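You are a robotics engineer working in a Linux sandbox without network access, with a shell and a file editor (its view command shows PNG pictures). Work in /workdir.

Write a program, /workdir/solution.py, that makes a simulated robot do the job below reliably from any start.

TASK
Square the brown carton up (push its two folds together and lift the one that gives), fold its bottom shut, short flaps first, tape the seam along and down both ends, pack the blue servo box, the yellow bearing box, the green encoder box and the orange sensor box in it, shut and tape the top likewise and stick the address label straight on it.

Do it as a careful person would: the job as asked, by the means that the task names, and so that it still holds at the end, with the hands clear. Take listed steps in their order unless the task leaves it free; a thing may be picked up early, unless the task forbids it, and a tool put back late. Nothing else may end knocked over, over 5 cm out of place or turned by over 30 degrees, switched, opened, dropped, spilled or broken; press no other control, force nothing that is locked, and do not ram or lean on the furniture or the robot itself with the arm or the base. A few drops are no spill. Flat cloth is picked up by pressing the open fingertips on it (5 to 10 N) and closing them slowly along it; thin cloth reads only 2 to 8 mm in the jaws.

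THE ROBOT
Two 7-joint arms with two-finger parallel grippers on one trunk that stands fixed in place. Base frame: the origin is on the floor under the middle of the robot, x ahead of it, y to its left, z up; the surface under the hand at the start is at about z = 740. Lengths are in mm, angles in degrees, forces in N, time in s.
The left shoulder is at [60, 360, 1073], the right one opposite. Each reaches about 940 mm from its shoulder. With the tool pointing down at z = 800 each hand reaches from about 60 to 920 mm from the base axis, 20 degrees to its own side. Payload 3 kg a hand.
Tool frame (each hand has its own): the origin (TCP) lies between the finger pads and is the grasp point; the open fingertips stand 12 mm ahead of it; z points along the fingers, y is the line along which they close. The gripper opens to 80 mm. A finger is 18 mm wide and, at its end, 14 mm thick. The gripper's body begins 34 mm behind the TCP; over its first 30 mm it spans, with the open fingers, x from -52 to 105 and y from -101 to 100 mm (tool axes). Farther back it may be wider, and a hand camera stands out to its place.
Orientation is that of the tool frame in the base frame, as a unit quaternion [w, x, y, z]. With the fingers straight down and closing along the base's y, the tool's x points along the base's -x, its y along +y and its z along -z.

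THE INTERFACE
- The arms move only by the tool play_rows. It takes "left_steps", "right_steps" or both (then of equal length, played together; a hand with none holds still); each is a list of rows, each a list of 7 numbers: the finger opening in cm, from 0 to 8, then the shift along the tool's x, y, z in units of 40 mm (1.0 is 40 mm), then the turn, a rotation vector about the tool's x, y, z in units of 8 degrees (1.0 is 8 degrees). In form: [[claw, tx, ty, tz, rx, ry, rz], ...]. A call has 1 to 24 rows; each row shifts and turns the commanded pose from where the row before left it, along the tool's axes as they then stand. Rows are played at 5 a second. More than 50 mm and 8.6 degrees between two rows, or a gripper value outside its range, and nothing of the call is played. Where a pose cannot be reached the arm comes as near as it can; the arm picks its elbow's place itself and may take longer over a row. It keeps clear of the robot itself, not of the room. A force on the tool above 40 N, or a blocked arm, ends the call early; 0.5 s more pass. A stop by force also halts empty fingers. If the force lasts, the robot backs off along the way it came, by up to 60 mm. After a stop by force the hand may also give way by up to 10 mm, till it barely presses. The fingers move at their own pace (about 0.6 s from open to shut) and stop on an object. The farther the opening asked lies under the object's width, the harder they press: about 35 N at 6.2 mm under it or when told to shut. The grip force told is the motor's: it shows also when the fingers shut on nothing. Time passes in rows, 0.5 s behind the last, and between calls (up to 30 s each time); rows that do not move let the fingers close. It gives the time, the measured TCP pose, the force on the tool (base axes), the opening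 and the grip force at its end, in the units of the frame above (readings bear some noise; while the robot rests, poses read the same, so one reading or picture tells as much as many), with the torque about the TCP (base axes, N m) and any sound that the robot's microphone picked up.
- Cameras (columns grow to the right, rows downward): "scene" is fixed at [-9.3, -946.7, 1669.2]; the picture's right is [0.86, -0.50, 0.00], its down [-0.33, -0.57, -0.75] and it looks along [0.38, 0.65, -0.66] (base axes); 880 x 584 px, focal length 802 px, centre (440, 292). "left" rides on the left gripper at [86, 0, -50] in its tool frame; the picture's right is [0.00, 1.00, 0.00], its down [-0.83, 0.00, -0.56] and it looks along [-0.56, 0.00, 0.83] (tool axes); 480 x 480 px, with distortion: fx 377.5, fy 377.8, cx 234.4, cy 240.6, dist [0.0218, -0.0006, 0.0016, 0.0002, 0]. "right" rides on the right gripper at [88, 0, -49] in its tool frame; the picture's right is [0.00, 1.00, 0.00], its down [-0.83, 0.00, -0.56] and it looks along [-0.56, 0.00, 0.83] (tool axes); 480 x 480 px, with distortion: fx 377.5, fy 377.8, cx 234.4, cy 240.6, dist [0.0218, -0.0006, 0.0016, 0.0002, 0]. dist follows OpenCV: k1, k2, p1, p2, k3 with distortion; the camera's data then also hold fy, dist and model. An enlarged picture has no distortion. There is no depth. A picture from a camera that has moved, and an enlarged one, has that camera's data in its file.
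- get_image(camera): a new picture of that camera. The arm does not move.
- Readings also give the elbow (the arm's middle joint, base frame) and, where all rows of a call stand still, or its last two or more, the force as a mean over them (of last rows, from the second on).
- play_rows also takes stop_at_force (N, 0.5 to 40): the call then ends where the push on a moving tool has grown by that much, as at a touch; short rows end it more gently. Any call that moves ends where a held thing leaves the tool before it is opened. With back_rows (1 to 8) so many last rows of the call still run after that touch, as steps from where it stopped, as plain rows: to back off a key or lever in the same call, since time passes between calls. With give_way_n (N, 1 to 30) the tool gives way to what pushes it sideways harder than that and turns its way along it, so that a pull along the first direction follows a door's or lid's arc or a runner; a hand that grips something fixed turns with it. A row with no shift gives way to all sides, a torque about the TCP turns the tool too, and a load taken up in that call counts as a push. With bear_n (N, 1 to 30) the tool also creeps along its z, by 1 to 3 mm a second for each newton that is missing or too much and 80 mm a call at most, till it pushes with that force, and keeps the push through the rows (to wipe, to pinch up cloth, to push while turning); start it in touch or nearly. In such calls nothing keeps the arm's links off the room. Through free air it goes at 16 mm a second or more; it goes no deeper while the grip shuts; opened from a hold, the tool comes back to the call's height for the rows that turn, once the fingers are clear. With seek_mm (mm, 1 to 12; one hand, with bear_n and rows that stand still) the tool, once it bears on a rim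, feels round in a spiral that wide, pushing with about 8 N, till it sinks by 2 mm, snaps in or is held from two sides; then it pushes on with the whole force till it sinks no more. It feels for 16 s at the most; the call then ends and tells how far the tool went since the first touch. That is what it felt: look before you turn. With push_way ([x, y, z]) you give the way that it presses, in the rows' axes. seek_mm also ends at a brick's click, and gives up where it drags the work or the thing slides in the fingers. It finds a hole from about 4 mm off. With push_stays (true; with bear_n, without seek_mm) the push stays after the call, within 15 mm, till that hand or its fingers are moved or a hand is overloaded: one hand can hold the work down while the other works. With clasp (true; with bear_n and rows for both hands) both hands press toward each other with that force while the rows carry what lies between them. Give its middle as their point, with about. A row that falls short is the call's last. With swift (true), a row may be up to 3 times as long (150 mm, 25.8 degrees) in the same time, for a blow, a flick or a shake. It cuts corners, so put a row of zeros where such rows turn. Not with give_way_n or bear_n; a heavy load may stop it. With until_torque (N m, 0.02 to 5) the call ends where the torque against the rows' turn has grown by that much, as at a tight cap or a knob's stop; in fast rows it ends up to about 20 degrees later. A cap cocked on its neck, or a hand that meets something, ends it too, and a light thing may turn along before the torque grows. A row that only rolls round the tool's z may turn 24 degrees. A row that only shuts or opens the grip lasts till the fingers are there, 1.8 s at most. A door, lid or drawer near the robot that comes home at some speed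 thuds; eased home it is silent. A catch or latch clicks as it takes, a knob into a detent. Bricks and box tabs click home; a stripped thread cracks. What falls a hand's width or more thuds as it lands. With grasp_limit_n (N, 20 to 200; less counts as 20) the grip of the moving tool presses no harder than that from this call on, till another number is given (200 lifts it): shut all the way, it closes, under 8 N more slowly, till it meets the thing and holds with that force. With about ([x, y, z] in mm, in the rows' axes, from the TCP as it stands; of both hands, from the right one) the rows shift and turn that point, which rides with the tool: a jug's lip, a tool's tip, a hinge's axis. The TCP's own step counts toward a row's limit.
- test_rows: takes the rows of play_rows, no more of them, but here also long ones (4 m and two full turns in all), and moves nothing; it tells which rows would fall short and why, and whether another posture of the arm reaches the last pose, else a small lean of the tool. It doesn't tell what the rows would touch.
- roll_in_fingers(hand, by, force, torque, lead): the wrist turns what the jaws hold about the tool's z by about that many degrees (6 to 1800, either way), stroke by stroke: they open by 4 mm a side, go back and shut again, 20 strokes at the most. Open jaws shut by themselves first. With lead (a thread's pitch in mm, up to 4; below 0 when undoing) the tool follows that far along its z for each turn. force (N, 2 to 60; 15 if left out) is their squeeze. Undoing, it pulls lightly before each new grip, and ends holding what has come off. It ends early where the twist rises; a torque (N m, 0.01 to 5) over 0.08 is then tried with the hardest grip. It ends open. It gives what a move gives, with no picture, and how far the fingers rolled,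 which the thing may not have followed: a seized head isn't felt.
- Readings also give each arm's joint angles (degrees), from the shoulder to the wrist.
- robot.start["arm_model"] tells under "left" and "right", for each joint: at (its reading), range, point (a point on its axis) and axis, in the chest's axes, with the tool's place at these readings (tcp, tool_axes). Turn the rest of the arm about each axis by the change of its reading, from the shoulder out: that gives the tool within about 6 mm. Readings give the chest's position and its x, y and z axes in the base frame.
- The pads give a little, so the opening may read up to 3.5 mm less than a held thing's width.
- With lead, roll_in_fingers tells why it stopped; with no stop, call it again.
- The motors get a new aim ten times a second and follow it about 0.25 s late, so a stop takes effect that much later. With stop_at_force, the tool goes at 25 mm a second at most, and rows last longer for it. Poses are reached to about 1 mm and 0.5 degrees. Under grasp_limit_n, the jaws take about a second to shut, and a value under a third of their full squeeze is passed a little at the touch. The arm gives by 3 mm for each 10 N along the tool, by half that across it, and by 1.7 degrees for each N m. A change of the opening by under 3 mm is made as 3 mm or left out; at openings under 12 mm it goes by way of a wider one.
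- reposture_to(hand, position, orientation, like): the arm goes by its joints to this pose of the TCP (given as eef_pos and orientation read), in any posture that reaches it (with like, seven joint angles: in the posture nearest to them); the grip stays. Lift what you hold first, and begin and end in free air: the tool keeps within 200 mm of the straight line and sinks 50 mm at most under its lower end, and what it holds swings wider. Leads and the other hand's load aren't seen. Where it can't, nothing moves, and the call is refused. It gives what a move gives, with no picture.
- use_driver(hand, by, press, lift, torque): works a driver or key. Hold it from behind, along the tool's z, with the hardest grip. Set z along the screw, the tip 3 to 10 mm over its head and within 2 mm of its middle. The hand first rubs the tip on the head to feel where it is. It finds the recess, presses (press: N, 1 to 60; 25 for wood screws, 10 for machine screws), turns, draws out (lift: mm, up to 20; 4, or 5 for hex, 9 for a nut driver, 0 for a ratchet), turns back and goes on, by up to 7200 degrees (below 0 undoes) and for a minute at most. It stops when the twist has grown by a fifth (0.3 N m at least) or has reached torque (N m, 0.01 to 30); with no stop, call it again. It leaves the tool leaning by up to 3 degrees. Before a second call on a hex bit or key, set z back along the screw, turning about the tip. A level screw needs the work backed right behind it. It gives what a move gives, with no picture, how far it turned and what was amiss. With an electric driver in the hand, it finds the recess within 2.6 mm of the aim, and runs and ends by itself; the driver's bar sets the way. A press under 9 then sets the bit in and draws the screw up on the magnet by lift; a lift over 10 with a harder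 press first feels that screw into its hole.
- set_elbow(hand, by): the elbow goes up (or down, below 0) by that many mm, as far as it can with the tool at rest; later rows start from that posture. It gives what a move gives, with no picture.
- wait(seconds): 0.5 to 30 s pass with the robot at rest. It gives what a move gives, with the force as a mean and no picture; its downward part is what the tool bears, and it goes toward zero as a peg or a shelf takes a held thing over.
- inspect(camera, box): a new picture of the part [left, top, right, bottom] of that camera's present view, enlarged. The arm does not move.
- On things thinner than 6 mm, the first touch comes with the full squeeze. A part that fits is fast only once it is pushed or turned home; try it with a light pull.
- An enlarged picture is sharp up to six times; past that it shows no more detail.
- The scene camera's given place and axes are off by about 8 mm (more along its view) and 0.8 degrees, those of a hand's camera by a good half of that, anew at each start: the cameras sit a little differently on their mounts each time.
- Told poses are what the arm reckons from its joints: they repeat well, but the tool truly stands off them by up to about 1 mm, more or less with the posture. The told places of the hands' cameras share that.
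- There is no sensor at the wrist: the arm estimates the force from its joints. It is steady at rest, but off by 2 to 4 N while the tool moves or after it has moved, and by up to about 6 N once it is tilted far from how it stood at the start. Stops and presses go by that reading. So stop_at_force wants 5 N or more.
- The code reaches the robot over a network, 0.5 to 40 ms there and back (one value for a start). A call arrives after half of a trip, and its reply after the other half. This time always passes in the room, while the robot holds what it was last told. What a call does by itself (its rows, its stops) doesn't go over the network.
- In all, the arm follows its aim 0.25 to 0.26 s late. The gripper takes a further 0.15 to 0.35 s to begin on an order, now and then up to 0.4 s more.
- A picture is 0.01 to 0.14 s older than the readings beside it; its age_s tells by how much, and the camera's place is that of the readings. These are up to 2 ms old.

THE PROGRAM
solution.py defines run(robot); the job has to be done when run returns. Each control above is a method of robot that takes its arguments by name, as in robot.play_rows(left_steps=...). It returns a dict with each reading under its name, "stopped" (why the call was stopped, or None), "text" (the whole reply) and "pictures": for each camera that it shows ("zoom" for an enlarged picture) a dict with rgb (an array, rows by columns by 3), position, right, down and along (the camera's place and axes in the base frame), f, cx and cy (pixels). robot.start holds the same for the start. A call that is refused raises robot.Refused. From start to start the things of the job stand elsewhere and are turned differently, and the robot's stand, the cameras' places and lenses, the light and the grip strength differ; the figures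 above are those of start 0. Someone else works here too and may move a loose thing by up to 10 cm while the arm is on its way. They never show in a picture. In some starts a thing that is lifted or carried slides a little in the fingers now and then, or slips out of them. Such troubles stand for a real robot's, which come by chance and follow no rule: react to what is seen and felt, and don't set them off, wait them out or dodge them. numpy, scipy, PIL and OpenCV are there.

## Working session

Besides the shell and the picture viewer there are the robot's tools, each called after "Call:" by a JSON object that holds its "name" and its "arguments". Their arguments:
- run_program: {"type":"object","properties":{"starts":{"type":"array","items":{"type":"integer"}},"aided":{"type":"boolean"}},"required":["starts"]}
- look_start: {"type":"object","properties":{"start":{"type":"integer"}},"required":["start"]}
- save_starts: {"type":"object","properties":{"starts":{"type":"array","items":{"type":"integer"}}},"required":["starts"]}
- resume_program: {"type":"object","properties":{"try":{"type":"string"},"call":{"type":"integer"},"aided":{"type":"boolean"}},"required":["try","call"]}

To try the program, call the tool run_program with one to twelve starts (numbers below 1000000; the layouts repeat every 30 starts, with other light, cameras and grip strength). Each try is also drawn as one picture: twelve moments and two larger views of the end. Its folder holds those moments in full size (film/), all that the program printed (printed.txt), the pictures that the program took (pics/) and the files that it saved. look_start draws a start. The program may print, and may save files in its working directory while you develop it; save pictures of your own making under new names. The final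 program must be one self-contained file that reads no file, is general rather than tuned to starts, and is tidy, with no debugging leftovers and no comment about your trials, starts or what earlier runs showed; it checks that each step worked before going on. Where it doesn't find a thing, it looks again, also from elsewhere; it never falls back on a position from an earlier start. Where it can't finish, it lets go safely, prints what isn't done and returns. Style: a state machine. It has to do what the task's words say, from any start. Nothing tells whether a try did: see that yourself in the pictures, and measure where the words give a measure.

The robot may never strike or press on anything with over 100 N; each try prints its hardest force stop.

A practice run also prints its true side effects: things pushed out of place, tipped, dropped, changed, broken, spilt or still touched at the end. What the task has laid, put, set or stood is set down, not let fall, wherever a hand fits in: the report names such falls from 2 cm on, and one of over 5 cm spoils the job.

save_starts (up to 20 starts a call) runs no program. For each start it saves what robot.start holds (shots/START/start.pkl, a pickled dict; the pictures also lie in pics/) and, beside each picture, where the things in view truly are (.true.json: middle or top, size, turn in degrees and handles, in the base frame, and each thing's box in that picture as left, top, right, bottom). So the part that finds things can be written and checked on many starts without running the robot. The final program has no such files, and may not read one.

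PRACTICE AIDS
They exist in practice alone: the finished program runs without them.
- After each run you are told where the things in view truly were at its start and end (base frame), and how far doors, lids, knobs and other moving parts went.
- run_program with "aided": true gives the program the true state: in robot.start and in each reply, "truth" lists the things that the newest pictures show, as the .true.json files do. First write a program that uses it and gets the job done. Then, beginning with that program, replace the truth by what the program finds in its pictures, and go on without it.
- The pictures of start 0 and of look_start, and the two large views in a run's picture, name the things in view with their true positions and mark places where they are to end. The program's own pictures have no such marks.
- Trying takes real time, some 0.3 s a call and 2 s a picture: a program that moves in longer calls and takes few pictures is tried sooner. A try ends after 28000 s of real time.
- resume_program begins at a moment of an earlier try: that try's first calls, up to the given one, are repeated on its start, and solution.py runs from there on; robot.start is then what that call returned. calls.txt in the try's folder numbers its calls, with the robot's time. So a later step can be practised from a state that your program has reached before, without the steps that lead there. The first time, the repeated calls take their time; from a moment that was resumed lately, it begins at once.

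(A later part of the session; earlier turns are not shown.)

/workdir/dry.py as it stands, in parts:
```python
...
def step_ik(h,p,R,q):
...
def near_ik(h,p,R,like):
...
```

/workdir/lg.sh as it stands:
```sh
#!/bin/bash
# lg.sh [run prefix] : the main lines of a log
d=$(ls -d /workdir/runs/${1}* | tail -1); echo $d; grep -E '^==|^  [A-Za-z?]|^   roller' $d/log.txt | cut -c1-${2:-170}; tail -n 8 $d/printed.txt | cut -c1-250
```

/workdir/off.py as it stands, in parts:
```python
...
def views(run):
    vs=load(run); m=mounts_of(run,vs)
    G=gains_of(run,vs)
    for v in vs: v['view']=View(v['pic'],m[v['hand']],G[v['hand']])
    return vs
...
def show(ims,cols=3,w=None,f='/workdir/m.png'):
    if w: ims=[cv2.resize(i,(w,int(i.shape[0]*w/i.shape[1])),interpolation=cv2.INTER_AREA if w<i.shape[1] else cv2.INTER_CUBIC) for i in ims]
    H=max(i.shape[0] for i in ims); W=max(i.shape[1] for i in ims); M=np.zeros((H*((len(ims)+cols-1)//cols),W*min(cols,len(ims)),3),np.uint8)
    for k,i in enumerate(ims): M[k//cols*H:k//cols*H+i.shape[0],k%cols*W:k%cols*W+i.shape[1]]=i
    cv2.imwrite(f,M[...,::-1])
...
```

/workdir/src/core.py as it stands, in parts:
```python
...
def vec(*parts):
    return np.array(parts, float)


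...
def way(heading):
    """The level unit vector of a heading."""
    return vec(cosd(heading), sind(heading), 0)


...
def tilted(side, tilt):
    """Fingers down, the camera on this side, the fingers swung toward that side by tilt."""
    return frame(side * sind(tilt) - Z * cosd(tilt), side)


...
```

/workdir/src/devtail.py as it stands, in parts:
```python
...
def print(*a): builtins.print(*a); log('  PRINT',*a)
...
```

```bash
cd /workdir && grep -A40 "== #.* pick_box" runs/058_start4/log.txt | grep -E "^[0-9]" | head -32 | cut -c1-170
```

```text
455.6 see_boxes:1140 Sl [ 400  450 1120] e [ 0.   0.2 -0.3] F [0.4 0.3 2.4] op 80.1 q [-14, -38, 0, 146, 0, 71, -15]
460.2 aim_camera:757 Sr [ 370  107 1020] e [-0.2 -0.2  0.2] F [ 0.5 -2.6  0.1] op 80.1 q [51, 5, 3, 121, 12, 54, 47]
461.2 aim_camera:758 r [ 370  107 1020] e [-0.2 -0.1 -0.1] F [ 0.3 -2.5  0.2] op 80.1 q [51, 5, 3, 121, 12, 54, 47]
463.1 aim_camera:757 Sr [ 448   21 1006] e [0.1 0.  0.2] F [-0.7 -1.1 -0.6] op 80.1 q [30, 8, 4, 120, 37, 66, 9]
464.1 aim_camera:758 r [ 448   21 1006] e [0.1 0.2 0.2] F [-0.6 -0.8 -0.9] op 80.1 q [30, 8, 4, 120, 37, 66, 9]
466.2 aim_camera:757 Sr [ 507   88 1009] e [-0.3  0.6  0.6] F [-0.6 -2.2  0.3] op 80.1 q [28, 35, 10, 79, 24, 93, 29]
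467.1 aim_camera:758 r [ 507   88 1009] e [-0.3  0.6  0.6] F [-0.3 -2.3  0.4] op 80.1 q [28, 35, 10, 79, 24, 92, 29]
492.5 pick_box:1181 Sr [335 168 979] e [ 0.  -0.2  0.5] F [ 0.4 -3.2 -2.5] op 80.1 q [72, 10, -6, 125, -52, 38, -81]
494.0 pick_box:1182 r [335 168 839] e [ 0.  -0.6 -0.6] F [-1.3 -0.1 -2.7] op 80.1 q [75, 27, -10, 122, -67, 27, -62]
495.0 pick_box:1185 r [334 168 814] e [-0.2  0.5 -0.2] F [-1.  -1.  -3.3] op 80.1 q [75, 30, -10, 121, -69, 26, -58]
497.4 pick_box:1186 r [334 168 779] e [ 0.1  0.3 -0.3] F [-0.8 -2.1 -2.8] op 80.1 q [76, 36, -11, 118, -72, 24, -53]
498.9 pick_box:1189 Gr [334 168 779] e [ 0.1  0.5 -0.1] F [-0.2 -1.8 -2.9] op 61.6 gf 23.0 q [76, 36, -11, 118, -72, 24, -53]
500.3 pick_box:1193 r [334 168 839] e [ 0.2 -0.1 -0.1] F [-1.1 -1.1 -3.4] op 61.6 q [74, 27, -9, 122, -67, 28, -61]
501.8 pick_box:1194 r [334 168 989] e [ 0.3 -0.1  0.3] F [-1.4 -1.  -3. ] op 61.6 q [70, 9, -3, 125, -51, 39, -81]
506.1 stow_box:1220 r [ 440 -244  990] e [-0.1 -0.3  0.5] F [-0.1 -1.  -3.5] op 61.6 q [52, -10, -22, 142, -35, 72, -40]
514.7 set_box_down:1200 r [ 440 -244  793] e [-0.   0.6 -0.6] F [-0.8 -1.6 -3.7] op 61.6 q [52, 21, -24, 143, -34, 41, -31]
516.4 set_box_down:1201 r [ 443 -242  784] e [0. 0. 0.] F [-2.4 -1.9 -3.2] op 61.6 q [52, 22, -24, 142, -34, 39, -30]
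517.1 recover:739 Gl [ 400  450 1120] e [-0.1  0.1 -0.2] F [ 0.7 -0.9  0.7] op 80.1 gf 0.2 q [-14, -37, 0, 146, 0, 71, -15]
521.2 recover:742 r [ 443 -242 1030] e [-0.5 -0.5 -0.7] F [-1.3 -1.8 -2.9] op 61.6 q [52, -13, -21, 139, -34, 77, -42]
523.0 return_box:1228 Sr [ 334  168 1009] e [ 0.3  0.5 -0.5] F [-1.5 -2.3 -2. ] op 61.6 q [73, 7, -6, 125, -49, 41, -84]
532.1 set_box_down:1200 r [334 168 793] e [-0.1  0.2  1.6] F [-0.8 -0.4 -3.6] op 61.6 q [76, 33, -12, 120, -70, 25, -55]
534.2 set_box_down:1201 r [334 167 779] e [0. 0. 0.] F [-1.  -1.8 -3.3] op 61.6 q [76, 36, -12, 118, -72, 24, -53]
535.3 set_box_down:1204 Gr [334 167 779] e [0. 0. 0.] F [-0.9 -1.8 -3.2] op 73.7 gf 0.0 q [76, 36, -12, 118, -72, 24, -53]
538.9 set_box_down:1206 r [334 168 990] e [ 0.3 -0.   0.2] F [-0.8 -0.6 -2.6] op 73.7 q [71, 9, -4, 125, -51, 39, -81]
564.9 see_boxes:1140 Sl [ 400  450 1120] e [-0.3  0.  -0.1] F [2.9 0.2 0.5] op 80.1 q [-14, -37, 0, 146, 0, 71, -15]
567.0 aim_camera:757 Sr [ 370  107 1020] e [-0.4  0.8  0.3] F [ 1.4 -3.6 -1.8] op 79.6 q [52, 5, 3, 121, 12, 54, 47]
567.9 aim_camera:758 r [ 370  107 1020] e [-0.1  0.4  0.2] F [ 1.5 -3.6 -2.2] op 79.6 q [52, 5, 3, 121, 12, 54, 47]
570.0 aim_camera:757 Sr [ 448   21 1006] e [-0.3 -0.2 -0.2] F [ 0.  -2.4 -0.9] op 79.6 q [30, 8, 4, 120, 37, 66, 9]
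570.9 aim_camera:758 r [ 448   21 1006] e [-0.2 -0.1 -0.3] F [ 0.2 -2.5 -0.7] op 79.6 q [30, 8, 4, 120, 37, 66, 9]
573.1 aim_camera:757 Sr [ 507   88 1009] e [ 0.3 -0.1 -0.3] F [-0.1 -1.4  0.2] op 79.6 q [28, 35, 10, 79, 24, 93, 29]
574.0 aim_camera:758 r [ 507   88 1009] e [ 0.3 -0.2 -0.3] F [-0.4 -1.3  0.4] op 79.6 q [28, 35, 10, 79, 24, 92, 29]
595.9 pick_box:1181 Sr [335 167 979] e [-0.4  0.2  0.3] F [-1.1 -0.9 -1.7] op 79.6 q [76, 10, -9, 126, -51, 37, -81]
```

```bash
cd /workdir && grep -h -E "pack_box" runs/057_start6/log.txt | cut -c1-150 | grep -E "\[ 4[34]. +-" | head -24; ls runs/058_start10/film; for s in 5 10 6; do grep -E "set_box_down|leant" runs/058_start$s/log.txt | head -4 | cut -c1-150; done
```

```text
384.9 pack_box:802 l [ 440 -165  980] e [-0.2 -0.6  0.7] F [2.5 1.5 0. ] op 61.8 q [51, 46, 15, 63, -26, 104, -25]
388.2 pack_box:804 l [ 440 -165  792] e [0.6 0.6 0. ] F [2.7 0.1 0.1] op 61.8 q [51, 60, 13, 66, -28, 88, -20]
389.9 pack_box:805 l [ 440 -164  780] e [0. 0. 0.] F [3.3 0.8 0.4] op 61.8 q [51, 61, 13, 66, -28, 87, -20]
391.0 pack_box:806 Gl [ 440 -164  780] e [0. 0. 0.] F [3.5 0.7 0. ] op 73.6 gf 0.0 q [51, 61, 13, 66, -28, 87, -20]
394.5 pack_box:807 l [ 440 -165  990] e [ 0.4 -0.4 -0.2] F [ 0.9  0.3 -1.6] op 73.6 q [51, 46, 14, 62, -26, 105, -26]
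417.7 pack_box:802 r [ 440 -243  980] e [1.  0.4 0.3] F [-1.8  0.9 -2.1] op 69.8 q [26, -8, 4, 142, -32, 68, -43]
421.0 pack_box:804 r [ 440 -243  798] e [ 0.8  0.6 -0.4] F [-1.3  1.2 -0.9] op 69.8 q [27, 18, -1, 142, -45, 46, -25]
422.8 pack_box:805 r [ 441 -243  784] e [0. 0. 0.] F [-0.8  0.7  0.7] op 69.8 q [27, 21, -1, 141, -46, 45, -23]
423.7 pack_box:806 Gr [ 441 -243  784] e [0. 0. 0.] F [-0.9  0.5  0.5] op 79.7 gf 0.1 q [27, 21, -1, 141, -46, 45, -23]
427.0 pack_box:807 r [ 440 -243  990] e [-0.7 -0.1  0.2] F [-1.6  1.9  0.2] op 79.7 q [27, -9, 3, 142, -32, 69, -43]
446.8 pack_box:802 r [ 440 -243  980] e [ 0.9 -0.3 -0.3] F [-1.9  1.7 -0.8] op 51.8 q [26, -8, 3, 143, -32, 68, -42]
449.7 pack_box:804 r [ 440 -243  830] e [ 1.3 -0.1  0.3] F [-1.3  0.2 -0.5] op 51.8 q [25, 13, 2, 143, -42, 50, -28]
451.5 pack_box:805 r [ 441 -243  816] e [0. 0. 0.] F [-0.8  0.9  0.8] op 51.8 q [27, 15, -1, 143, -43, 48, -27]
452.6 pack_box:806 Gr [ 441 -243  816] e [0. 0. 0.] F [-0.9  0.7  0.8] op 63.7 gf 0.0 q [27, 15, -1, 143, -43, 48, -27]
455.5 pack_box:807 r [ 440 -243  990] e [-0.4  0.2  0.1] F [-1.4  0.5 -1.6] op 63.7 q [28, -9, 2, 142, -32, 69, -43]
471.4 pack_box:802 l [ 440 -165  980] e [0.  0.4 0.5] F [ 2.3  0.6 -1.6] op 47.7 q [51, 46, 15, 63, -26, 104, -25]
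474.3 pack_box:804 l [ 440 -165  828] e [ 0.3  0.4 -1. ] F [ 2.   0.8 -0.1] op 47.7 q [51, 56, 14, 68, -27, 90, -20]
476.3 pack_box:805 l [ 440 -165  812] e [0. 0. 0.] F [2.  0.  1.2] op 47.7 q [51, 58, 13, 67, -27, 89, -20]
477.4 pack_box:806 Gl [ 440 -165  812] e [-0.1  0.   0. ] F [1.9 0.1 0.9] op 59.8 gf 0.1 q [51, 58, 13, 67, -27, 89, -20]
480.3 pack_box:807 l [ 440 -165  990] e [-0.2  0.5 -0.3] F [3.  0.2 0.2] op 59.8 q [51, 45, 14, 63, -26, 105, -25]
00_0s.png
01_23s.png
02_57s.png
03_94s.png
04_124s.png
05_161s.png
06_207s.png
07_260s.png
08_323s.png
09_459s.png
10_589s.png
11_715s.png
521.4 set_box_down:1200 r [ 444 -241  793] e [-0.4 -1.7 -0.4] F [-2.2  0.2  1.3] op 61.8 q [54, 21, -27, 143, -34, 40, -32]
  ?? the right forearm leant on something, up to 43 N 
523.0 set_box_down:1201 r [ 447 -240  786] e [0. 0. 0.] F [-2.8 -0.6  0.1] op 61.8 q [54, 23, -26, 142, -34, 39, -32]
  ?? the right forearm leant on something, up to 13 N 
507.7 set_box_down:1200 r [ 440 -245  793] e [-0.2  0.3 -0.2] F [ 0.3 -0.7  2.2] op 61.8 q [58, 22, -30, 143, -30, 40, -34]
  ?? the right forearm leant on something, up to 44 N 
509.1 set_box_down:1201 r [ 444 -242  787] e [0. 0. 0.] F [ 1.  -0.9  0.4] op 61.8 q [58, 23, -30, 143, -30, 39, -33]
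  ?? the right forearm leant on something, up to 11 N 
608.6 set_box_down:1200 r [ 438 -241  792] e [ 0.7  1.  -0.6] F [-0.5  0.5  0.9] op 61.8 q [56, 22, -28, 143, -31, 41, -32]
  ?? the right forearm leant on something, up to 43 N 
610.1 set_box_down:1201 r [ 442 -238  785] e [0. 0. 0.] F [-0.4  1.8 -1.3] op 61.8 q [55, 23, -27, 142, -31, 40, -31]
  ?? the right forearm leant on something, up to 12 N 
```

View /workdir/runs/058_start10/film.png

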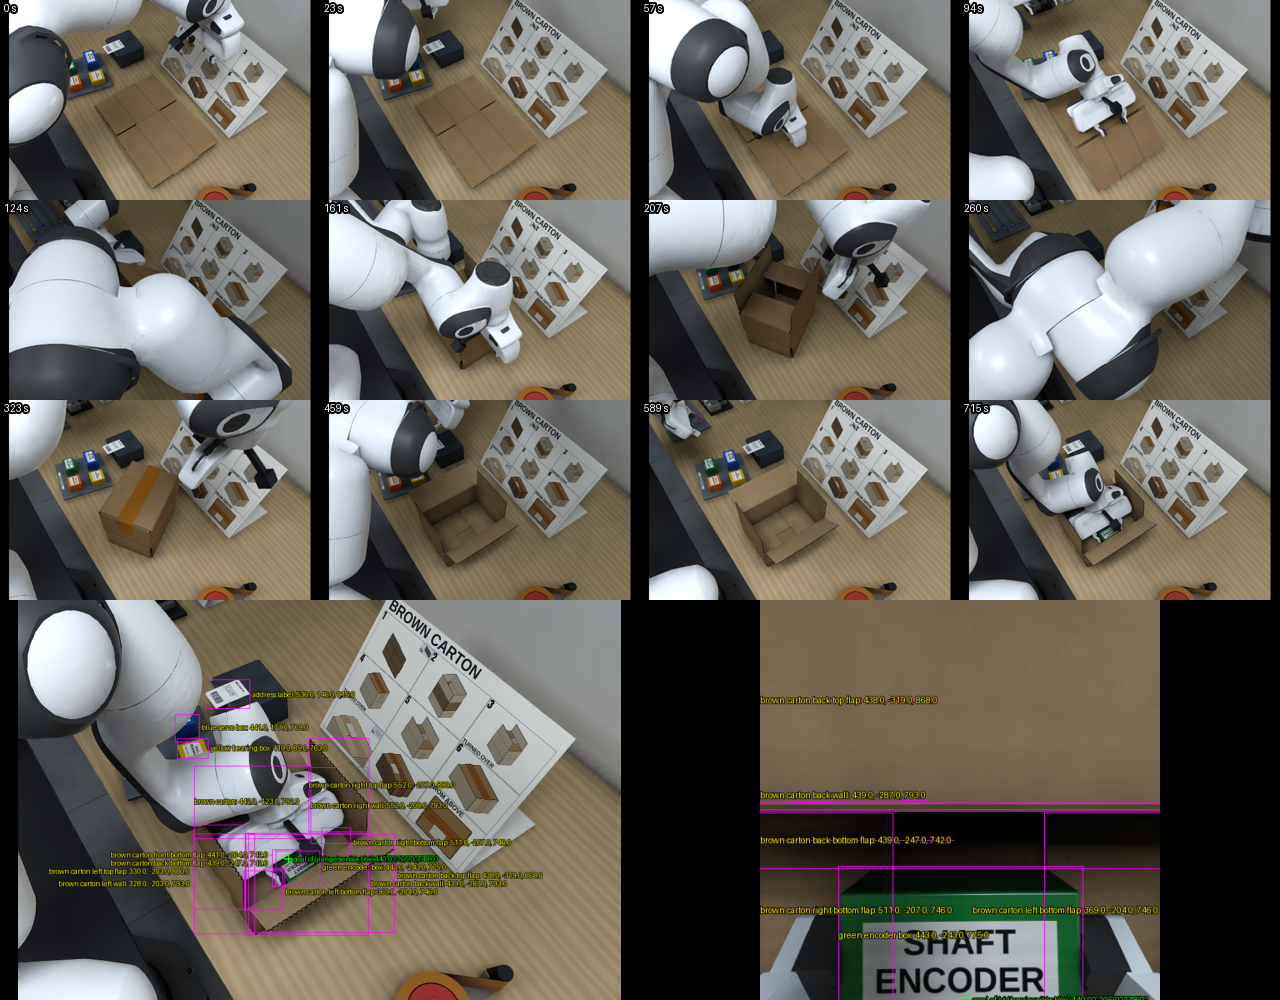

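```bash
cd /workdir && cat > k7.py <<'EOF'
import sys; sys.argv=['x','']
src=open('dryrun.py').read().split("if __name__")[0]; exec(src)
def rim(p,x=328): return math.hypot(p[0]-x,max(p[2]-920,0))
for q in ([52,22,-24,142,-34,39,-30],[54,23,-26,142,-34,39,-32],[58,23,-30,143,-30,39,-33],[55,23,-27,142,-31,40,-31],[27,21,-1,141,-46,45,-23]):
    p,R,P,A=fk('right',np.array(q,float)); print(q,p,'wrist',P[5],'A5',A[5].round(2).tolist(),[round(rim(P[5]+A[5]*d)) for d in (-80,-60,0,60,80)])
def manifold(hand,p,r,q0):
    out=[]
    for sgn in (-1,1):
        q=near_ik(hand,p,r,q0); n0=None; part=[]
        for k in range(60):
            pp,R,P,A=fk(hand,q); J=np.r_[np.cross(A,pp-P).T/300,A.T]; n=np.linalg.svd(J)[2][-1]
            n=n*sgn*np.sign(n[2]) if n0 is None else n*np.sign(n@n0); n0=n
            if k%4==0: part.append(q)
            q=step_ik(hand,p,r,q+n*4)
            if np.minimum(q-LO,HI-q).min()<5 or abs(q[2])>85: break
        out=part[::-1] if sgn<0 else out+part[1:]
    return out
for y,side,q0 in ((-244,-90,[9,23,16,140,-54,49,-18]),(-166,90,[48,23,-25,144,94,41,27])):
    print('side',side)
    for q in manifold('right',vec(440,y,776),tilted(way(side),35),q0):
        p,R,P,A=fk('right',q); print(q,'elbow',P[3],'wrist',P[5],[round(rim(P[5]+A[5]*d)) for d in (-80,-60,0,60,80)])
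EOF
python3 k7.py
```

```text
[52, 22, -24, 142, -34, 39, -30] [ 446. -232.  787.] wrist [ 398. -181. 1001.] A5 [-0.85, 0.43, -0.29] [174, 156, 107, 66, 58]
[54, 23, -26, 142, -34, 39, -32] [ 446. -237.  785.] wrist [ 398. -182.  997.] A5 [-0.86, 0.42, -0.3] [171, 154, 104, 62, 53]
[58, 23, -30, 143, -30, 39, -33] [ 440. -243.  787.] wrist [ 393. -184.  999.] A5 [-0.83, 0.47, -0.31] [167, 151, 102, 62, 54]
[55, 23, -27, 142, -31, 40, -31] [ 443. -239.  786.] wrist [ 398. -181.  998.] A5 [-0.83, 0.46, -0.3] [171, 154, 105, 63, 54]
[27, 21, -1, 141, -46, 45, -23] [ 443. -242.  783.] wrist [ 408. -190.  999.] A5 [-0.92, 0.32, -0.23] [182, 164, 112, 70, 61]
side -90
[112.  75. -66. 140.  58.  53. -95.] elbow [  14.  -41. 1125.] wrist [ 352. -119.  941.] [69, 59, 32, 30, 31]
[108.  66. -64. 141.  50.  47. -90.] elbow [  37.  -48. 1167.] wrist [ 352. -125.  946.] [75, 65, 35, 24, 24]
[104.  59. -62. 142.  41.  41. -84.] elbow [  61.  -61. 1203.] wrist [ 353. -133.  951.] [83, 72, 40, 18, 16]
[100.  52. -59. 143.  31.  37. -77.] elbow [  84.  -77. 1234.] wrist [ 354. -142.  957.] [93, 81, 45, 13, 8]
[ 95.  46. -57. 144.  20.  34. -69.] elbow [ 105.  -96. 1259.] wrist [ 358. -151.  963.] [104, 91, 52, 14, 2]
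[ 90.  41. -54. 144.   9.  33. -62.] elbow [ 126. -116. 1280.] wrist [ 363. -159.  969.] [115, 102, 60, 20, 10]
[ 85.  36. -51. 144.  -2.  32. -54.] elbow [ 145. -138. 1297.] wrist [ 369. -168.  975.] [128, 113, 69, 28, 19]
[ 78.  32. -46. 144. -12.  33. -47.] elbow [ 163. -161. 1310.] wrist [ 376. -175.  980.] [139, 123, 77, 36, 28]
[ 70.  29. -40. 144. -21.  34. -40.] elbow [ 180. -184. 1320.] wrist [ 383. -180.  984.] [150, 133, 85, 43, 35]
[ 61.  26. -33. 143. -29.  36. -35.] elbow [ 195. -206. 1327.] wrist [ 390. -185.  987.] [158, 141, 91, 49, 41]
[ 51.  24. -24. 142. -35.  39. -30.] elbow [ 208. -228. 1332.] wrist [ 396. -188.  989.] [165, 148, 97, 54, 46]
[ 41.  22. -14. 142. -41.  41. -26.] elbow [ 220. -248. 1335.] wrist [ 401. -190.  991.] [171, 153, 102, 59, 50]
[ 31.  22.  -5. 141. -45.  44. -23.] elbow [ 231. -267. 1335.] wrist [ 405. -192.  992.] [176, 158, 106, 62, 54]
[ 20.  22.   6. 141. -50.  46. -20.] elbow [ 241. -286. 1335.] wrist [ 409. -193.  993.] [180, 162, 109, 66, 57]
[  9.  23.  16. 140. -54.  49. -18.] elbow [ 250. -307. 1333.] wrist [ 413. -194.  994.] [183, 165, 112, 69, 60]
[ -1.  25.  26. 140. -58.  53. -16.] elbow [ 260. -328. 1329.] wrist [ 417. -195.  994.] [187, 168, 115, 72, 63]
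[-12.  28.  36. 139. -62.  57. -13.] elbow [ 271. -353. 1322.] wrist [ 420. -195.  995.] [190, 172, 118, 75, 66]
[-21.  32.  45. 139. -66.  62. -11.] elbow [ 283. -382. 1311.] wrist [ 423. -196.  995.] [193, 175, 121, 78, 69]
[-29.  38.  54. 138. -71.  68.  -9.] elbow [ 294. -415. 1294.] wrist [ 427. -197.  995.] [196, 177, 124, 81, 71]
[-36.  45.  61. 138. -76.  75.  -7.] elbow [ 305. -451. 1269.] wrist [ 430. -197.  996.] [198, 180, 127, 83, 74]
[-42.  53.  66. 137. -81.  84.  -5.] elbow [ 314. -485. 1235.] wrist [ 432. -197.  996.] [200, 182, 128, 85, 75]
[-46.  62.  71. 137. -86.  92.  -5.] elbow [ 320. -516. 1195.] wrist [ 433. -197.  996.] [201, 182, 129, 86, 76]
[-49.  72.  74. 137. -92. 101.  -5.] elbow [ 321. -541. 1149.] wrist [ 433. -197.  996.] [201, 183, 130, 86, 77]
[-52.  82.  77. 137. -97. 110.  -5.] elbow [ 318. -558. 1099.] wrist [ 432. -197.  996.] [200, 182, 129, 85, 76]
[ -54.   92.   79.  138. -103.  119.   -6.] elbow [ 311. -567. 1049.] wrist [ 430. -197.  996.] [199, 180, 127, 83, 74]
side 90
[106.  88. -74. 149. 128. 105.  47.] elbow [  49.  -34. 1063.] wrist [ 375. -236.  980.] [27, 35, 76, 123, 138]
[103.  78. -74. 148. 122.  97.  43.] elbow [  66.  -36. 1114.] wrist [ 380. -232.  983.] [32, 40, 81, 129, 145]
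[100.  69. -72. 147. 117.  89.  39.] elbow [  86.  -48. 1164.] wrist [ 385. -229.  985.] [36, 44, 86, 135, 151]
[ 96.  59. -70. 147. 112.  81.  36.] elbow [ 108.  -68. 1211.] wrist [ 388. -226.  986.] [40, 48, 90, 139, 156]
[ 91.  50. -66. 146. 108.  72.  33.] elbow [ 130.  -96. 1251.] wrist [ 392. -224.  988.] [43, 51, 93, 143, 160]
[ 85.  41. -61. 145. 104.  64.  31.] elbow [ 153. -128. 1283.] wrist [ 395. -223.  989.] [45, 53, 96, 146, 164]
[ 77.  34. -54. 145. 101.  56.  29.] elbow [ 173. -162. 1307.] wrist [ 397. -222.  989.] [47, 55, 98, 149, 166]
[ 68.  29. -45. 145.  98.  50.  28.] elbow [ 190. -192. 1322.] wrist [ 398. -221.  990.] [48, 56, 99, 150, 168]
[ 58.  25. -35. 145.  96.  45.  28.] elbow [ 203. -219. 1331.] wrist [ 399. -221.  990.] [49, 57, 100, 151, 169]
[ 48.  23. -25. 144.  94.  41.  27.] elbow [ 214. -242. 1336.] wrist [ 400. -221.  990.] [49, 58, 100, 152, 170]
[ 37.  21. -14. 144.  92.  37.  27.] elbow [ 223. -263. 1339.] wrist [ 400. -220.  991.] [50, 58, 101, 152, 170]
[ 26.  21.  -3. 144.  90.  33.  27.] elbow [ 232. -283. 1340.] wrist [ 400. -220.  991.] [50, 58, 101, 152, 170]
[ 15.  21.   8. 144.  88.  30.  27.] elbow [ 239. -302. 1340.] wrist [ 400. -220.  991.] [50, 58, 101, 152, 170]
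[  4.  22.  18. 144.  86.  26.  27.] elbow [ 247. -322. 1338.] wrist [ 400. -221.  990.] [49, 58, 100, 152, 170]
[ -7.  23.  29. 145.  84.  22.  28.] elbow [ 255. -344. 1334.] wrist [ 399. -221.  990.] [49, 57, 100, 151, 169]
[-17.  26.  39. 145.  80.  18.  29.] elbow [ 263. -369. 1328.] wrist [ 397. -222.  990.] [47, 56, 98, 149, 167]
[-26.  30.  47. 146.  75.  12.  32.] elbow [ 272. -397. 1319.] wrist [ 394. -223.  989.] [45, 53, 95, 146, 163]
[-34.  34.  54. 147.  67.   7.  36.] elbow [ 279. -427. 1306.] wrist [ 388. -227.  986.] [39, 47, 89, 138, 155]
[-39.  38.  58. 148.  57.   3.  44.] elbow [ 282. -450. 1294.] wrist [ 379. -233.  982.] [31, 39, 80, 127, 143]
[-42.  41.  59. 150.  45.   1.  53.] elbow [ 284. -467. 1285.] wrist [ 370. -241.  976.] [21, 29, 70, 114, 129]
[-44.  42.  59. 152.  33.  -1.  62.] elbow [ 284. -480. 1279.] wrist [ 362. -251.  969.] [9, 20, 60, 101, 115]
[-46.  43.  58. 153.  21.  -1.  72.] elbow [ 283. -489. 1273.] wrist [ 356. -262.  961.] [3, 13, 50, 88, 100]
[-47.  44.  56. 153.   9.  -2.  81.] elbow [ 283. -497. 1269.] wrist [ 353. -274.  953.] [13, 16, 42, 76, 87]
[-48.  45.  54. 154.  -3.  -2.  91.] elbow [ 282. -504. 1264.] wrist [ 352. -285.  945.] [25, 25, 35, 64, 75]
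```

```bash
cd /workdir && tail -n 22 runs/058_start4/log.txt | cut -c1-170; for s in 5 6 10; do echo; ./lg.sh 058_start$s 150 | grep -E "^  (CARTON|GUN|CLOSE|TAPE|PRINT|LABEL)" | head -24 | cut -c1-140; done
```

```text
  BOX v48 orange [348.2  73.5 767.8] h-82.4 tilt 1 0.75 | true [348.0, 75.0, 767.0] h-83.0 tilt 0
  BOX v48 yellow [433.4  85.2 762.7] h-82.5 tilt 3 0.75 | true [433.0, 86.0, 763.0] h-83.0 tilt 0
595.9 pick_box:1181 Sr [335 167 979] e [-0.4  0.2  0.3] F [-1.1 -0.9 -1.7] op 79.6 q [76, 10, -9, 126, -51, 37, -81]
597.5 pick_box:1182 r [335 167 839] e [ 0.2 -0.  -0.5] F [-1.3 -1.2 -2.1] op 79.6 q [78, 27, -14, 123, -65, 26, -62]
  CLOSE v49 [335.4 166.8 765.1] h97.5 tilt 1 -> [334.6 166.8 765.1] h96.8 tilt 1
598.5 pick_box:1185 r [335 167 814] e [ 0.7 -0.  -0.3] F [-0.4  0.7 -2. ] op 79.6 q [78, 31, -14, 121, -67, 25, -58]
600.8 pick_box:1186 r [335 167 779] e [-0.   0.1 -0.7] F [ 0.2 -1.5 -2.1] op 79.6 q [79, 36, -15, 119, -70, 23, -54]
602.4 pick_box:1189 Gr [335 167 779] e [0.1 0.2 0.2] F [ 0.2 -2.8 -2.4] op 61.8 gf 24.8 q [79, 36, -15, 119, -70, 23, -54]
  ?? stopped in row 4 (right hand) the held thing left the tool; the commanded pose is now the measured one
  stopped: stopped in row 4 (right hand): the held thing left the tool; the commanded pose is now the measured one
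603.8 pick_box:1193 r [335 167 839] e [0. 0. 0.] F [ 0.3 -1.5 -2. ] op 52.1 q [78, 27, -14, 123, -64, 26, -62]
  PRINT pick_box: stopped in row 4 (right hand): the held thing left the tool; the commanded pose is now the measured one
== #35 recover t=604 call 264 cpu 96
604.5 recover:739 Gl [ 400  450 1120] e [-0.1  0.2 -0.1] F [1.  0.9 1.7] op 80.1 gf 0.1 q [-14, -37, 0, 146, 0, 71, -15]
607.8 recover:742 r [ 335  167 1030] e [-0.6 -0.9  0.9] F [-0.9 -1.3 -2.1] op 0.0 q [75, 5, -7, 124, -47, 43, -86]
== #36 return_box t=608 call 266 cpu 96
608.7 return_box:1228 Sr [ 335  167 1009] e [-0.2  0.2 -0.2] F [-1.7 -0.3 -1.8] op 0.0 q [74, 7, -7, 125, -49, 41, -83]
  ?? stopped in row 22 (right hand) the force on the tool changed by as much as was asked; the commanded pose now lies on the row's line, as far along as the tool got
  stopped: stopped in row 22 (right hand): the force on the tool changed by as much as was asked; the commanded pose now lies on the row's line, as far along as the tool 
618.1 set_box_down:1200 r [335 167 798] e [0. 0. 0.] F [-2.  -1.   0.5] op 0.0 q [76, 33, -12, 120, -70, 25, -56]
  PRINT return_box: something is in the way of the box
== #37 recover t=618 call 268 cpu 96

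  LABEL v1 [582.6 156.4 815.5] h-20.7 tilt 0 0.93 | true [583.0, 156.0, 815.0] h-111.0 tilt 0
  CARTON v10 seen lying 451.0 -197.6 h-72.7 s2 [0, 0, 0, 0] 0.68 | true lying 450.1 -197.3 h-72.8 s2 [0, 0, 0, 0] | 4s
  CARTON v12 seen lying 442.5 -208.1 h-84.5 s2 [0, 0, 0, 0] 0.70 | true lying 441.2 -207.1 h-84.6 s2 [0, 0, 0, 0] | 1s
  CARTON v14 seen lying 441.5 -208.9 h-86.4 s2 [0, 0, 0, 0] 0.69 | true lying 440.1 -208.0 h-86.4 s2 [0, 0, 0, 0] | 1s
  CARTON v16 seen lying 444.0 -259.9 h-86.4 s92 [0, 0, 0, 0] 0.68 | true lying 443.3 -260.7 h-86.6 s92 [0, 0, 0, 0] | 1s
  CARTON v18 seen bottom up 442.3 -211.7 h90.4 s90 [2, 2, 0, 2] 0.63 | true bottom up 441.0 -212.5 h90.0 s90 [0, 0, 0, 0] | 4s
  CARTON v20 seen bottom up 442.3 -211.3 h90.4 s90 [87, 85, 0, 2] 0.63 | true bottom up 441.0 -212.0 h90.0 s90 [84, 84, 0, 0] | 4s
  CARTON v22 seen bottom up 457.6 -179.1 h32.2 s90 [86, 86, 1, 2] 0.68 | true bottom up 456.0 -178.5 h32.1 s90 [84, 84, 0, 0] | 4s
  CARTON v24 seen bottom up 457.6 -178.7 h32.4 s90 [88, 88, 52, 52] 0.64 | true bottom up 457.0 -179.0 h31.8 s90 [87, 87, 51, 51] | 4s
  GUN v25 [ 374.1 -569.4  769. ] h4.4 tilt 0 0.81 | true (array([ 374.4, -569.6,  769. ]), 4.0, 0)
  CLOSE v26 [ 374.1 -569.4  769. ] h4.4 tilt 0 -> [ 375.1 -567.6  769. ] h4.8 tilt 0
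  CARTON v28 seen bottom up 457.6 -178.3 h32.6 s90 [90, 90, 90, 90] 0.61 | true bottom up 457.0 -179.5 h32.1 s90 [90, 90, 90, 90] | 4s
  TAPE v29 #################..##
  TAPE v29 ########
  TAPE v30 #####################
  TAPE v30 ########
  CARTON v32 seen bottom up 457.6 -178.3 h32.7 s90 [89, 90, 90, 90] 0.61 | true bottom up 457.0 -179.5 h32.1 s90 [90, 90, 90, 90] | 3s
  CARTON v34 seen on end 430.4 -205.0 h0.0 s90 [0, 0, 0, 0] 0.67 | true on end 429.0 -205.0 h0.0 s90 [0, 0, 0, 0] | 1s
  CARTON v36 seen upright 443.1 -203.2 h0.4 s90 [4, 0, 2, 0] 0.63 | true upright 441.5 -205.0 h0.0 s90 [0, 0, 0, 1] | 4s
  CARTON v38 seen upright 443.5 -202.1 h0.8 s90 [3, 0, -53, -52] 0.63 | true upright 442.0 -203.5 h0.3 s90 [0, 0, -53, -53] | 5s
  CLOSE v42 [329.2 182.2 765. ] h91.7 tilt 2 -> [329.6 180.4 765. ] h91.7 tilt 2
  PRINT stow_box: stopped in row 6 (right hand): the arm was blocked (forearm on something outside); the commanded pose is now the measured 
  CARTON v44 seen upright 442.5 -202.6 h0.3 s90 [3, 2, -51, -52] 0.65 | true upright 442.0 -203.5 h0.3 s90 [0, 1, -52, -53] | 4s
  CLOSE v51 [329.3 179.9 765.4] h91.5 tilt 1 -> [329.3 178.7 765.4] h91.5 tilt 1

  LABEL v1 [530.  130.9 815.5] h-16.0 tilt 0 0.85 | true [529.0, 131.0, 815.0] h-106.0 tilt 0
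  CARTON v10 seen lying 378.4 -257.6 h-99.2 s2 [0, 0, 0, 0] 0.74 | true lying 378.9 -257.4 h-99.4 s2 [0, 0, 0, 0] | 4s
  CARTON v12 seen lying 435.9 -213.6 h-92.0 s2 [0, 0, 0, 0] 0.73 | true lying 436.1 -213.0 h-92.1 s2 [0, 0, 0, 0] | 1s
  CARTON v14 seen lying 434.2 -264.2 h-92.1 s92 [0, 0, 0, 0] 0.75 | true lying 433.4 -264.5 h-91.7 s92 [0, 0, 0, 0] | 1s
  CARTON v16 seen bottom up 441.1 -211.7 h88.8 s90 [1, 2, 0, 1] 0.65 | true bottom up 441.0 -213.0 h89.5 s90 [0, 0, 0, 0] | 4s
  CARTON v18 seen bottom up 440.7 -210.2 h88.3 s90 [87, 87, 0, 0] 0.64 | true bottom up 440.5 -211.5 h89.2 s90 [85, 86, 0, 0] | 4s
  CARTON v20 seen bottom up 457.1 -178.0 h31.8 s90 [87, 88, 3, 1] 0.69 | true bottom up 456.5 -178.0 h32.0 s90 [85, 85, 0, 0] | 3s
  CARTON v22 seen bottom up 457.1 -178.6 h31.6 s90 [88, 88, 52, 52] 0.66 | true bottom up 457.0 -178.5 h31.6 s90 [87, 87, 51, 52] | 4s
  GUN v23 [ 359.4 -610.2  769. ] h20.6 tilt 0 0.84 | true (array([ 360.1, -610.9,  769. ]), 21.0, 0)
  CLOSE v24 [ 359.4 -610.2  769. ] h20.6 tilt 0 -> [ 360.8 -611.   769. ] h21.1 tilt 0
  CARTON v26 seen bottom up 457.1 -178.0 h31.6 s90 [90, 89, 90, 90] 0.63 | true bottom up 457.0 -179.0 h31.8 s90 [90, 90, 90, 90] | 4s
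  TAPE v27 #################..##
  TAPE v27 ########
  TAPE v28 #####################
  TAPE v28 #######.
  PRINT check_tape: the tape falls short
  GUN v29 [ 360.2 -609.5  769. ] h20.4 tilt 0 0.84 | true (array([ 361.1, -609.9,  769. ]), 21.0, 0)
  CLOSE v30 [ 360.2 -609.5  769. ] h20.4 tilt 0 -> [ 362.4 -609.1  769. ] h20.8 tilt 0
  CARTON v32 seen bottom up 457.7 -178.6 h31.8 s90 [90, 89, 90, 90] 0.63 | true bottom up 458.0 -180.0 h31.8 s90 [90, 90, 90, 90] | 4s
  TAPE v33 #################..##
  TAPE v33 ########
  TAPE v34 #####################
  TAPE v34 ########
  CARTON v36 seen bottom up 457.7 -178.2 h31.8 s90 [90, 89, 90, 90] 0.64 | true bottom up 458.0 -180.0 h31.8 s90 [90, 90, 90, 90] | 4s

  LABEL v1 [536.3 145.9 815.5] h-3.3 tilt 0 0.81 | true [536.0, 146.0, 815.0] h-93.0 tilt 0
  CARTON v10 seen lying 482.6 -204.4 h-90.0 s2 [0, 0, 0, 0] 0.78 | true lying 482.8 -203.0 h-89.6 s2 [0, 0, 0, 0] | 4s
  CARTON v12 seen lying 443.4 -209.6 h-89.8 s2 [0, 0, 0, 0] 0.78 | true lying 443.8 -208.0 h-89.6 s2 [0, 0, 0, 0] | 1s
  CARTON v14 seen lying 444.5 -261.8 h-89.8 s92 [0, 0, 0, 0] 0.74 | true lying 444.0 -262.6 h-90.0 s92 [0, 0, 0, 0] | 1s
  CARTON v16 seen bottom up 440.6 -210.6 h89.2 s90 [0, 0, 0, 0] 0.69 | true bottom up 440.5 -211.0 h89.7 s90 [0, 0, 0, 0] | 4s
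  CARTON v18 seen bottom up 441.0 -211.5 h89.4 s90 [85, 87, 0, 0] 0.65 | true bottom up 440.5 -210.5 h89.7 s90 [84, 85, 0, 0] | 4s
  CARTON v20 seen bottom up 458.6 -177.6 h32.0 s90 [86, 87, 0, 0] 0.70 | true bottom up 458.5 -177.5 h32.2 s90 [84, 85, 0, 0] | 4s
  CARTON v22 seen bottom up 458.8 -178.0 h31.6 s90 [87, 87, 52, 52] 0.67 | true bottom up 459.0 -178.0 h31.8 s90 [87, 87, 51, 51] | 4s
  GUN v23 [ 355.6 -608.2  769. ] h18.7 tilt 0 0.80 | true (array([ 355.5, -609.2,  769. ]), 19.0, 0)
  CLOSE v24 [ 355.6 -608.2  769. ] h18.7 tilt 0 -> [ 361.2 -608.2  769. ] h19.0 tilt 0
  CARTON v26 seen bottom up 458.2 -178.0 h31.6 s90 [89, 89, 90, 90] 0.64 | true bottom up 459.0 -178.5 h31.6 s90 [90, 90, 90, 90] | 4s
  TAPE v27 #################..##
  TAPE v27 ########
  TAPE v28 #####################
  TAPE v28 ########
  CARTON v30 seen bottom up 458.2 -177.6 h31.7 s90 [89, 89, 90, 90] 0.64 | true bottom up 459.0 -178.5 h31.6 s90 [90, 90, 90, 90] | 4s
  CARTON v32 seen on end 429.1 -205.4 h-0.4 s90 [0, 0, 0, 0] 0.74 | true on end 429.0 -205.0 h0.0 s90 [0, 0, 0, 0] | 1s
  CARTON v34 seen upright 440.6 -205.6 h-0.8 s90 [0, 0, 1, 1] 0.68 | true upright 440.5 -205.5 h-0.3 s90 [0, 0, 0, 1] | 4s
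  CARTON v36 seen upright 440.6 -205.6 h-1.3 s90 [0, 0, -51, -52] 0.71 | true upright 440.5 -205.5 h-0.8 s90 [0, 0, -53, -53] | 5s
  CLOSE v40 [357.9 197.2 764.9] h76.7 tilt 1 -> [357.5 198.  764.9] h76.7 tilt 1
  PRINT stow_box: stopped in row 5 (right hand): the arm was blocked (forearm on something outside); the commanded pose is now the measured 
  CARTON v42 seen upright 440.0 -206.0 h-1.3 s90 [0, 2, -51, -52] 0.70 | true upright 440.0 -206.0 h-1.0 s90 [0, 1, -53, -53] | 4s
  CLOSE v49 [358.1 197.6 765.7] h-103.4 tilt 1 -> [357.7 198.4 765.7] h-104.2 tilt 1
  PRINT stow_box: stopped in row 5 (right hand): the arm was blocked (forearm on something outside); the commanded pose is now the measured 
```

```bash
cd /workdir && for s in 6 4; do awk '/== #.* tape /{n++} n==1' runs/058_start$s/log.txt | awk '/return_gun/{exit} {print}' | tail -n 20 | cut -c1-150; grep -m1 "take_gun.*Gr" runs/058_start$s/log.txt | cut -c1-130; done
cat > t4.py <<'EOF'
from off import *
ims=[]
for run,ns in (('058_start6',(27,28,34)),('058_start4',(27,28)),('058_start5',(30,))):
    vs={int(v['file'][-7:-4]):v for v in views(run)}
    for n in ns: ims.append(np.ascontiguousarray(np.rot90(vs[n]['view'].rgb,2)))
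show(ims,3,400)
EOF
python3 t4.py
```

```text
  ?? heard rip
271.7 roll:1092 r [ 506 -149 1110] e [ 0.7 -0.2  1.4] F [1.5 2.4 4.7] op 21.8 q [-35, 10, 38, 120, 62, 100, 25]
272.8 tape:1106 l [ 379 -227  960] e [-0.1  0.9 -0.1] F [ 0.  -1.2 -1.3] op 56.0 q [67, 27, -4, 97, -7, 56, 99]
276.2 tape:1108 l [ 425 -126  954] e [ 0.3  0.8 -0.3] F [-1.3  1.1 -1.1] op 40.0 q [43, 13, 12, 135, 10, 1, -16]
277.9 tape:1109 l [ 425 -126  931] e [ 0.6 -0.7  7.8] F [-1.9  3.2 12.4] op 40.0 q [42, 15, 12, 135, 10, -2, -16]
  ?? heard rip, rip
281.2 roll:1092 r [ 423 -200 1102] e [ 0.7 -0.3  1.1] F [1.8 3.  5.2] op 21.8 q [-39, -5, 33, 136, 62, 109, 8]
283.1 tape:1111 Sr [ 423 -200 1102] e [-0.3 -0.6  1.2] F [0.1 2.1 3.7] op 21.8 q [-10, -4, 4, 136, 61, 107, 8]
  ?? heard rip, rip, rip
287.8 roll:1092 r [ 295 -278 1094] e [-0.1 -0.1  0.9] F [0.5 2.5 3.2] op 21.8 q [-12, -22, -11, 155, 47, 114, -3]
  ?? heard rip
291.1 roll:1092 r [ 251 -305 1056] e [-1.1 -0.2 -0.3] F [-3.6 -0.3 -0.1] op 21.8 q [-14, -22, -17, 161, 38, 112, -23]
  ?? heard rip
292.6 roll:1092 r [ 253 -304 1036] e [-0.9 -1.1 -0.5] F [-5.4  0.6 -0.4] op 22.7 q [-13, -18, -17, 162, 38, 110, -28]
294.9 roll:1092 r [ 253 -304  992] e [-0.7 -0.6  0.8] F [-3.1  0.6 -1.2] op 22.7 q [-12, -10, -17, 162, 38, 104, -34]
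296.4 roll:1092 r [ 253 -304 1010] e [-0.2 -0.2  0.6] F [-1.2  1.8 -1.6] op 22.7 q [-12, -14, -17, 162, 38, 106, -25]
297.3 tape:1117 l [ 425 -126  956] e [ 0.4  0.6 -0.8] F [-0.5  0.2 -0.4] op 40.0 q [43, 12, 12, 135, 10, 1, -15]
298.9 tape:1118 l [ 393  -74 1074] e [0.4 0.  0.1] F [-0.7  1.3 -1.5] op 40.0 q [46, 2, 7, 114, -1, 68, -5]
  ?? heard snap
306.9 roll:1092 r [ 323 -261 1184] e [-0.2  0.3  0.1] F [-0.8  3.4 -1.1] op 22.1 q [-11, -25, -6, 144, 52, 122, 36]
243.2 take_gun:1064 Gr [ 409 -592  769] e [ 0.1 -0.1 -0.1] F [1.5 0.6 2.8] op 22.1 gf 25.8 q [-56, 22, 21, 153, 19, 1, -76]
270.4 roll:1092 r [ 557 -116 1099] e [1.2 0.5 0.2] F [ 3.7 -0.1 -7.9] op 22.0 q [-29, 23, 39, 108, 57, 95, 42]
  ?? heard rip
273.7 roll:1092 r [ 506 -149 1110] e [0.8 0.7 1.1] F [-0.7 -3.1 -2.4] op 22.0 q [-36, 11, 39, 119, 61, 100, 26]
274.8 tape:1106 l [ 380 -229  960] e [-0.2  0.3  0.1] F [1.9 0.6 0.8] op 56.1 q [67, 28, -4, 96, -7, 57, 100]
278.2 tape:1108 l [ 424 -128  954] e [ 0.6  0.9 -0.3] F [0.9 2.  1.5] op 40.0 q [44, 13, 10, 135, 6, 0, -11]
280.0 tape:1109 l [ 424 -128  931] e [ 0.6 -1.1  7.5] F [-0.5  1.5 15.8] op 40.0 q [44, 15, 10, 135, 6, -3, -11]
  ?? heard rip, rip
283.3 roll:1092 r [ 424 -201 1102] e [0.3 0.2 0.9] F [ 2.9 -2.7 -2.6] op 22.0 q [-40, -4, 34, 135, 62, 110, 8]
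285.2 tape:1111 Sr [ 424 -201 1102] e [ 0.3 -0.   0.6] F [ 0.4 -3.4 -3.2] op 22.0 q [-6, -3, 0, 135, 60, 108, 8]
  ?? heard rip, rip, rip
289.9 roll:1092 r [ 298 -282 1094] e [-0.2 -0.   0.6] F [ 1.2 -3.8 -1.5] op 22.0 q [-12, -21, -10, 154, 46, 114, -4]
293.3 roll:1092 r [ 254 -310 1056] e [-0.9 -0.8 -0.2] F [-3.3 -5.6 -4.5] op 22.0 q [-14, -20, -17, 160, 37, 113, -24]
  ?? heard rip
294.9 roll:1092 r [ 256 -309 1036] e [-1.5 -1.8  0.1] F [-6.9 -8.8 -4.8] op 22.0 q [-13, -17, -17, 160, 37, 110, -28]
  ?? heard rip
297.2 roll:1092 r [ 256 -309  992] e [-1.4 -1.4 -0.4] F [-7.2 -5.9 -5.3] op 22.0 q [-12, -9, -17, 160, 37, 105, -34]
298.7 roll:1092 r [ 256 -309 1010] e [-0.  -0.4  0.2] F [-0.8 -4.8 -6.7] op 22.0 q [-13, -12, -16, 160, 37, 107, -26]
299.7 tape:1117 l [ 424 -128  956] e [ 0.4  0.3 -0.7] F [3.  1.4 1.5] op 40.0 q [44, 13, 10, 135, 6, 0, -10]
301.4 tape:1118 l [ 391  -76 1074] e [0.5 0.3 0.5] F [-1.4  2.   1.9] op 40.0 q [46, 2, 7, 114, -1, 68, -4]
309.4 roll:1092 r [ 325 -264 1184] e [-0.2 -0.1  0.1] F [ 0.  -3.1 -6.7] op 22.0 q [-11, -24, -6, 142, 51, 122, 36]
245.8 take_gun:1064 Gr [ 408 -566  769] e [-0.6 -0.2  0.3] F [-2.1 -1.5 -0.9] op 22.0 gf 43.3 q [-47, 21, 13, 157, -2, -6, -28]
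```

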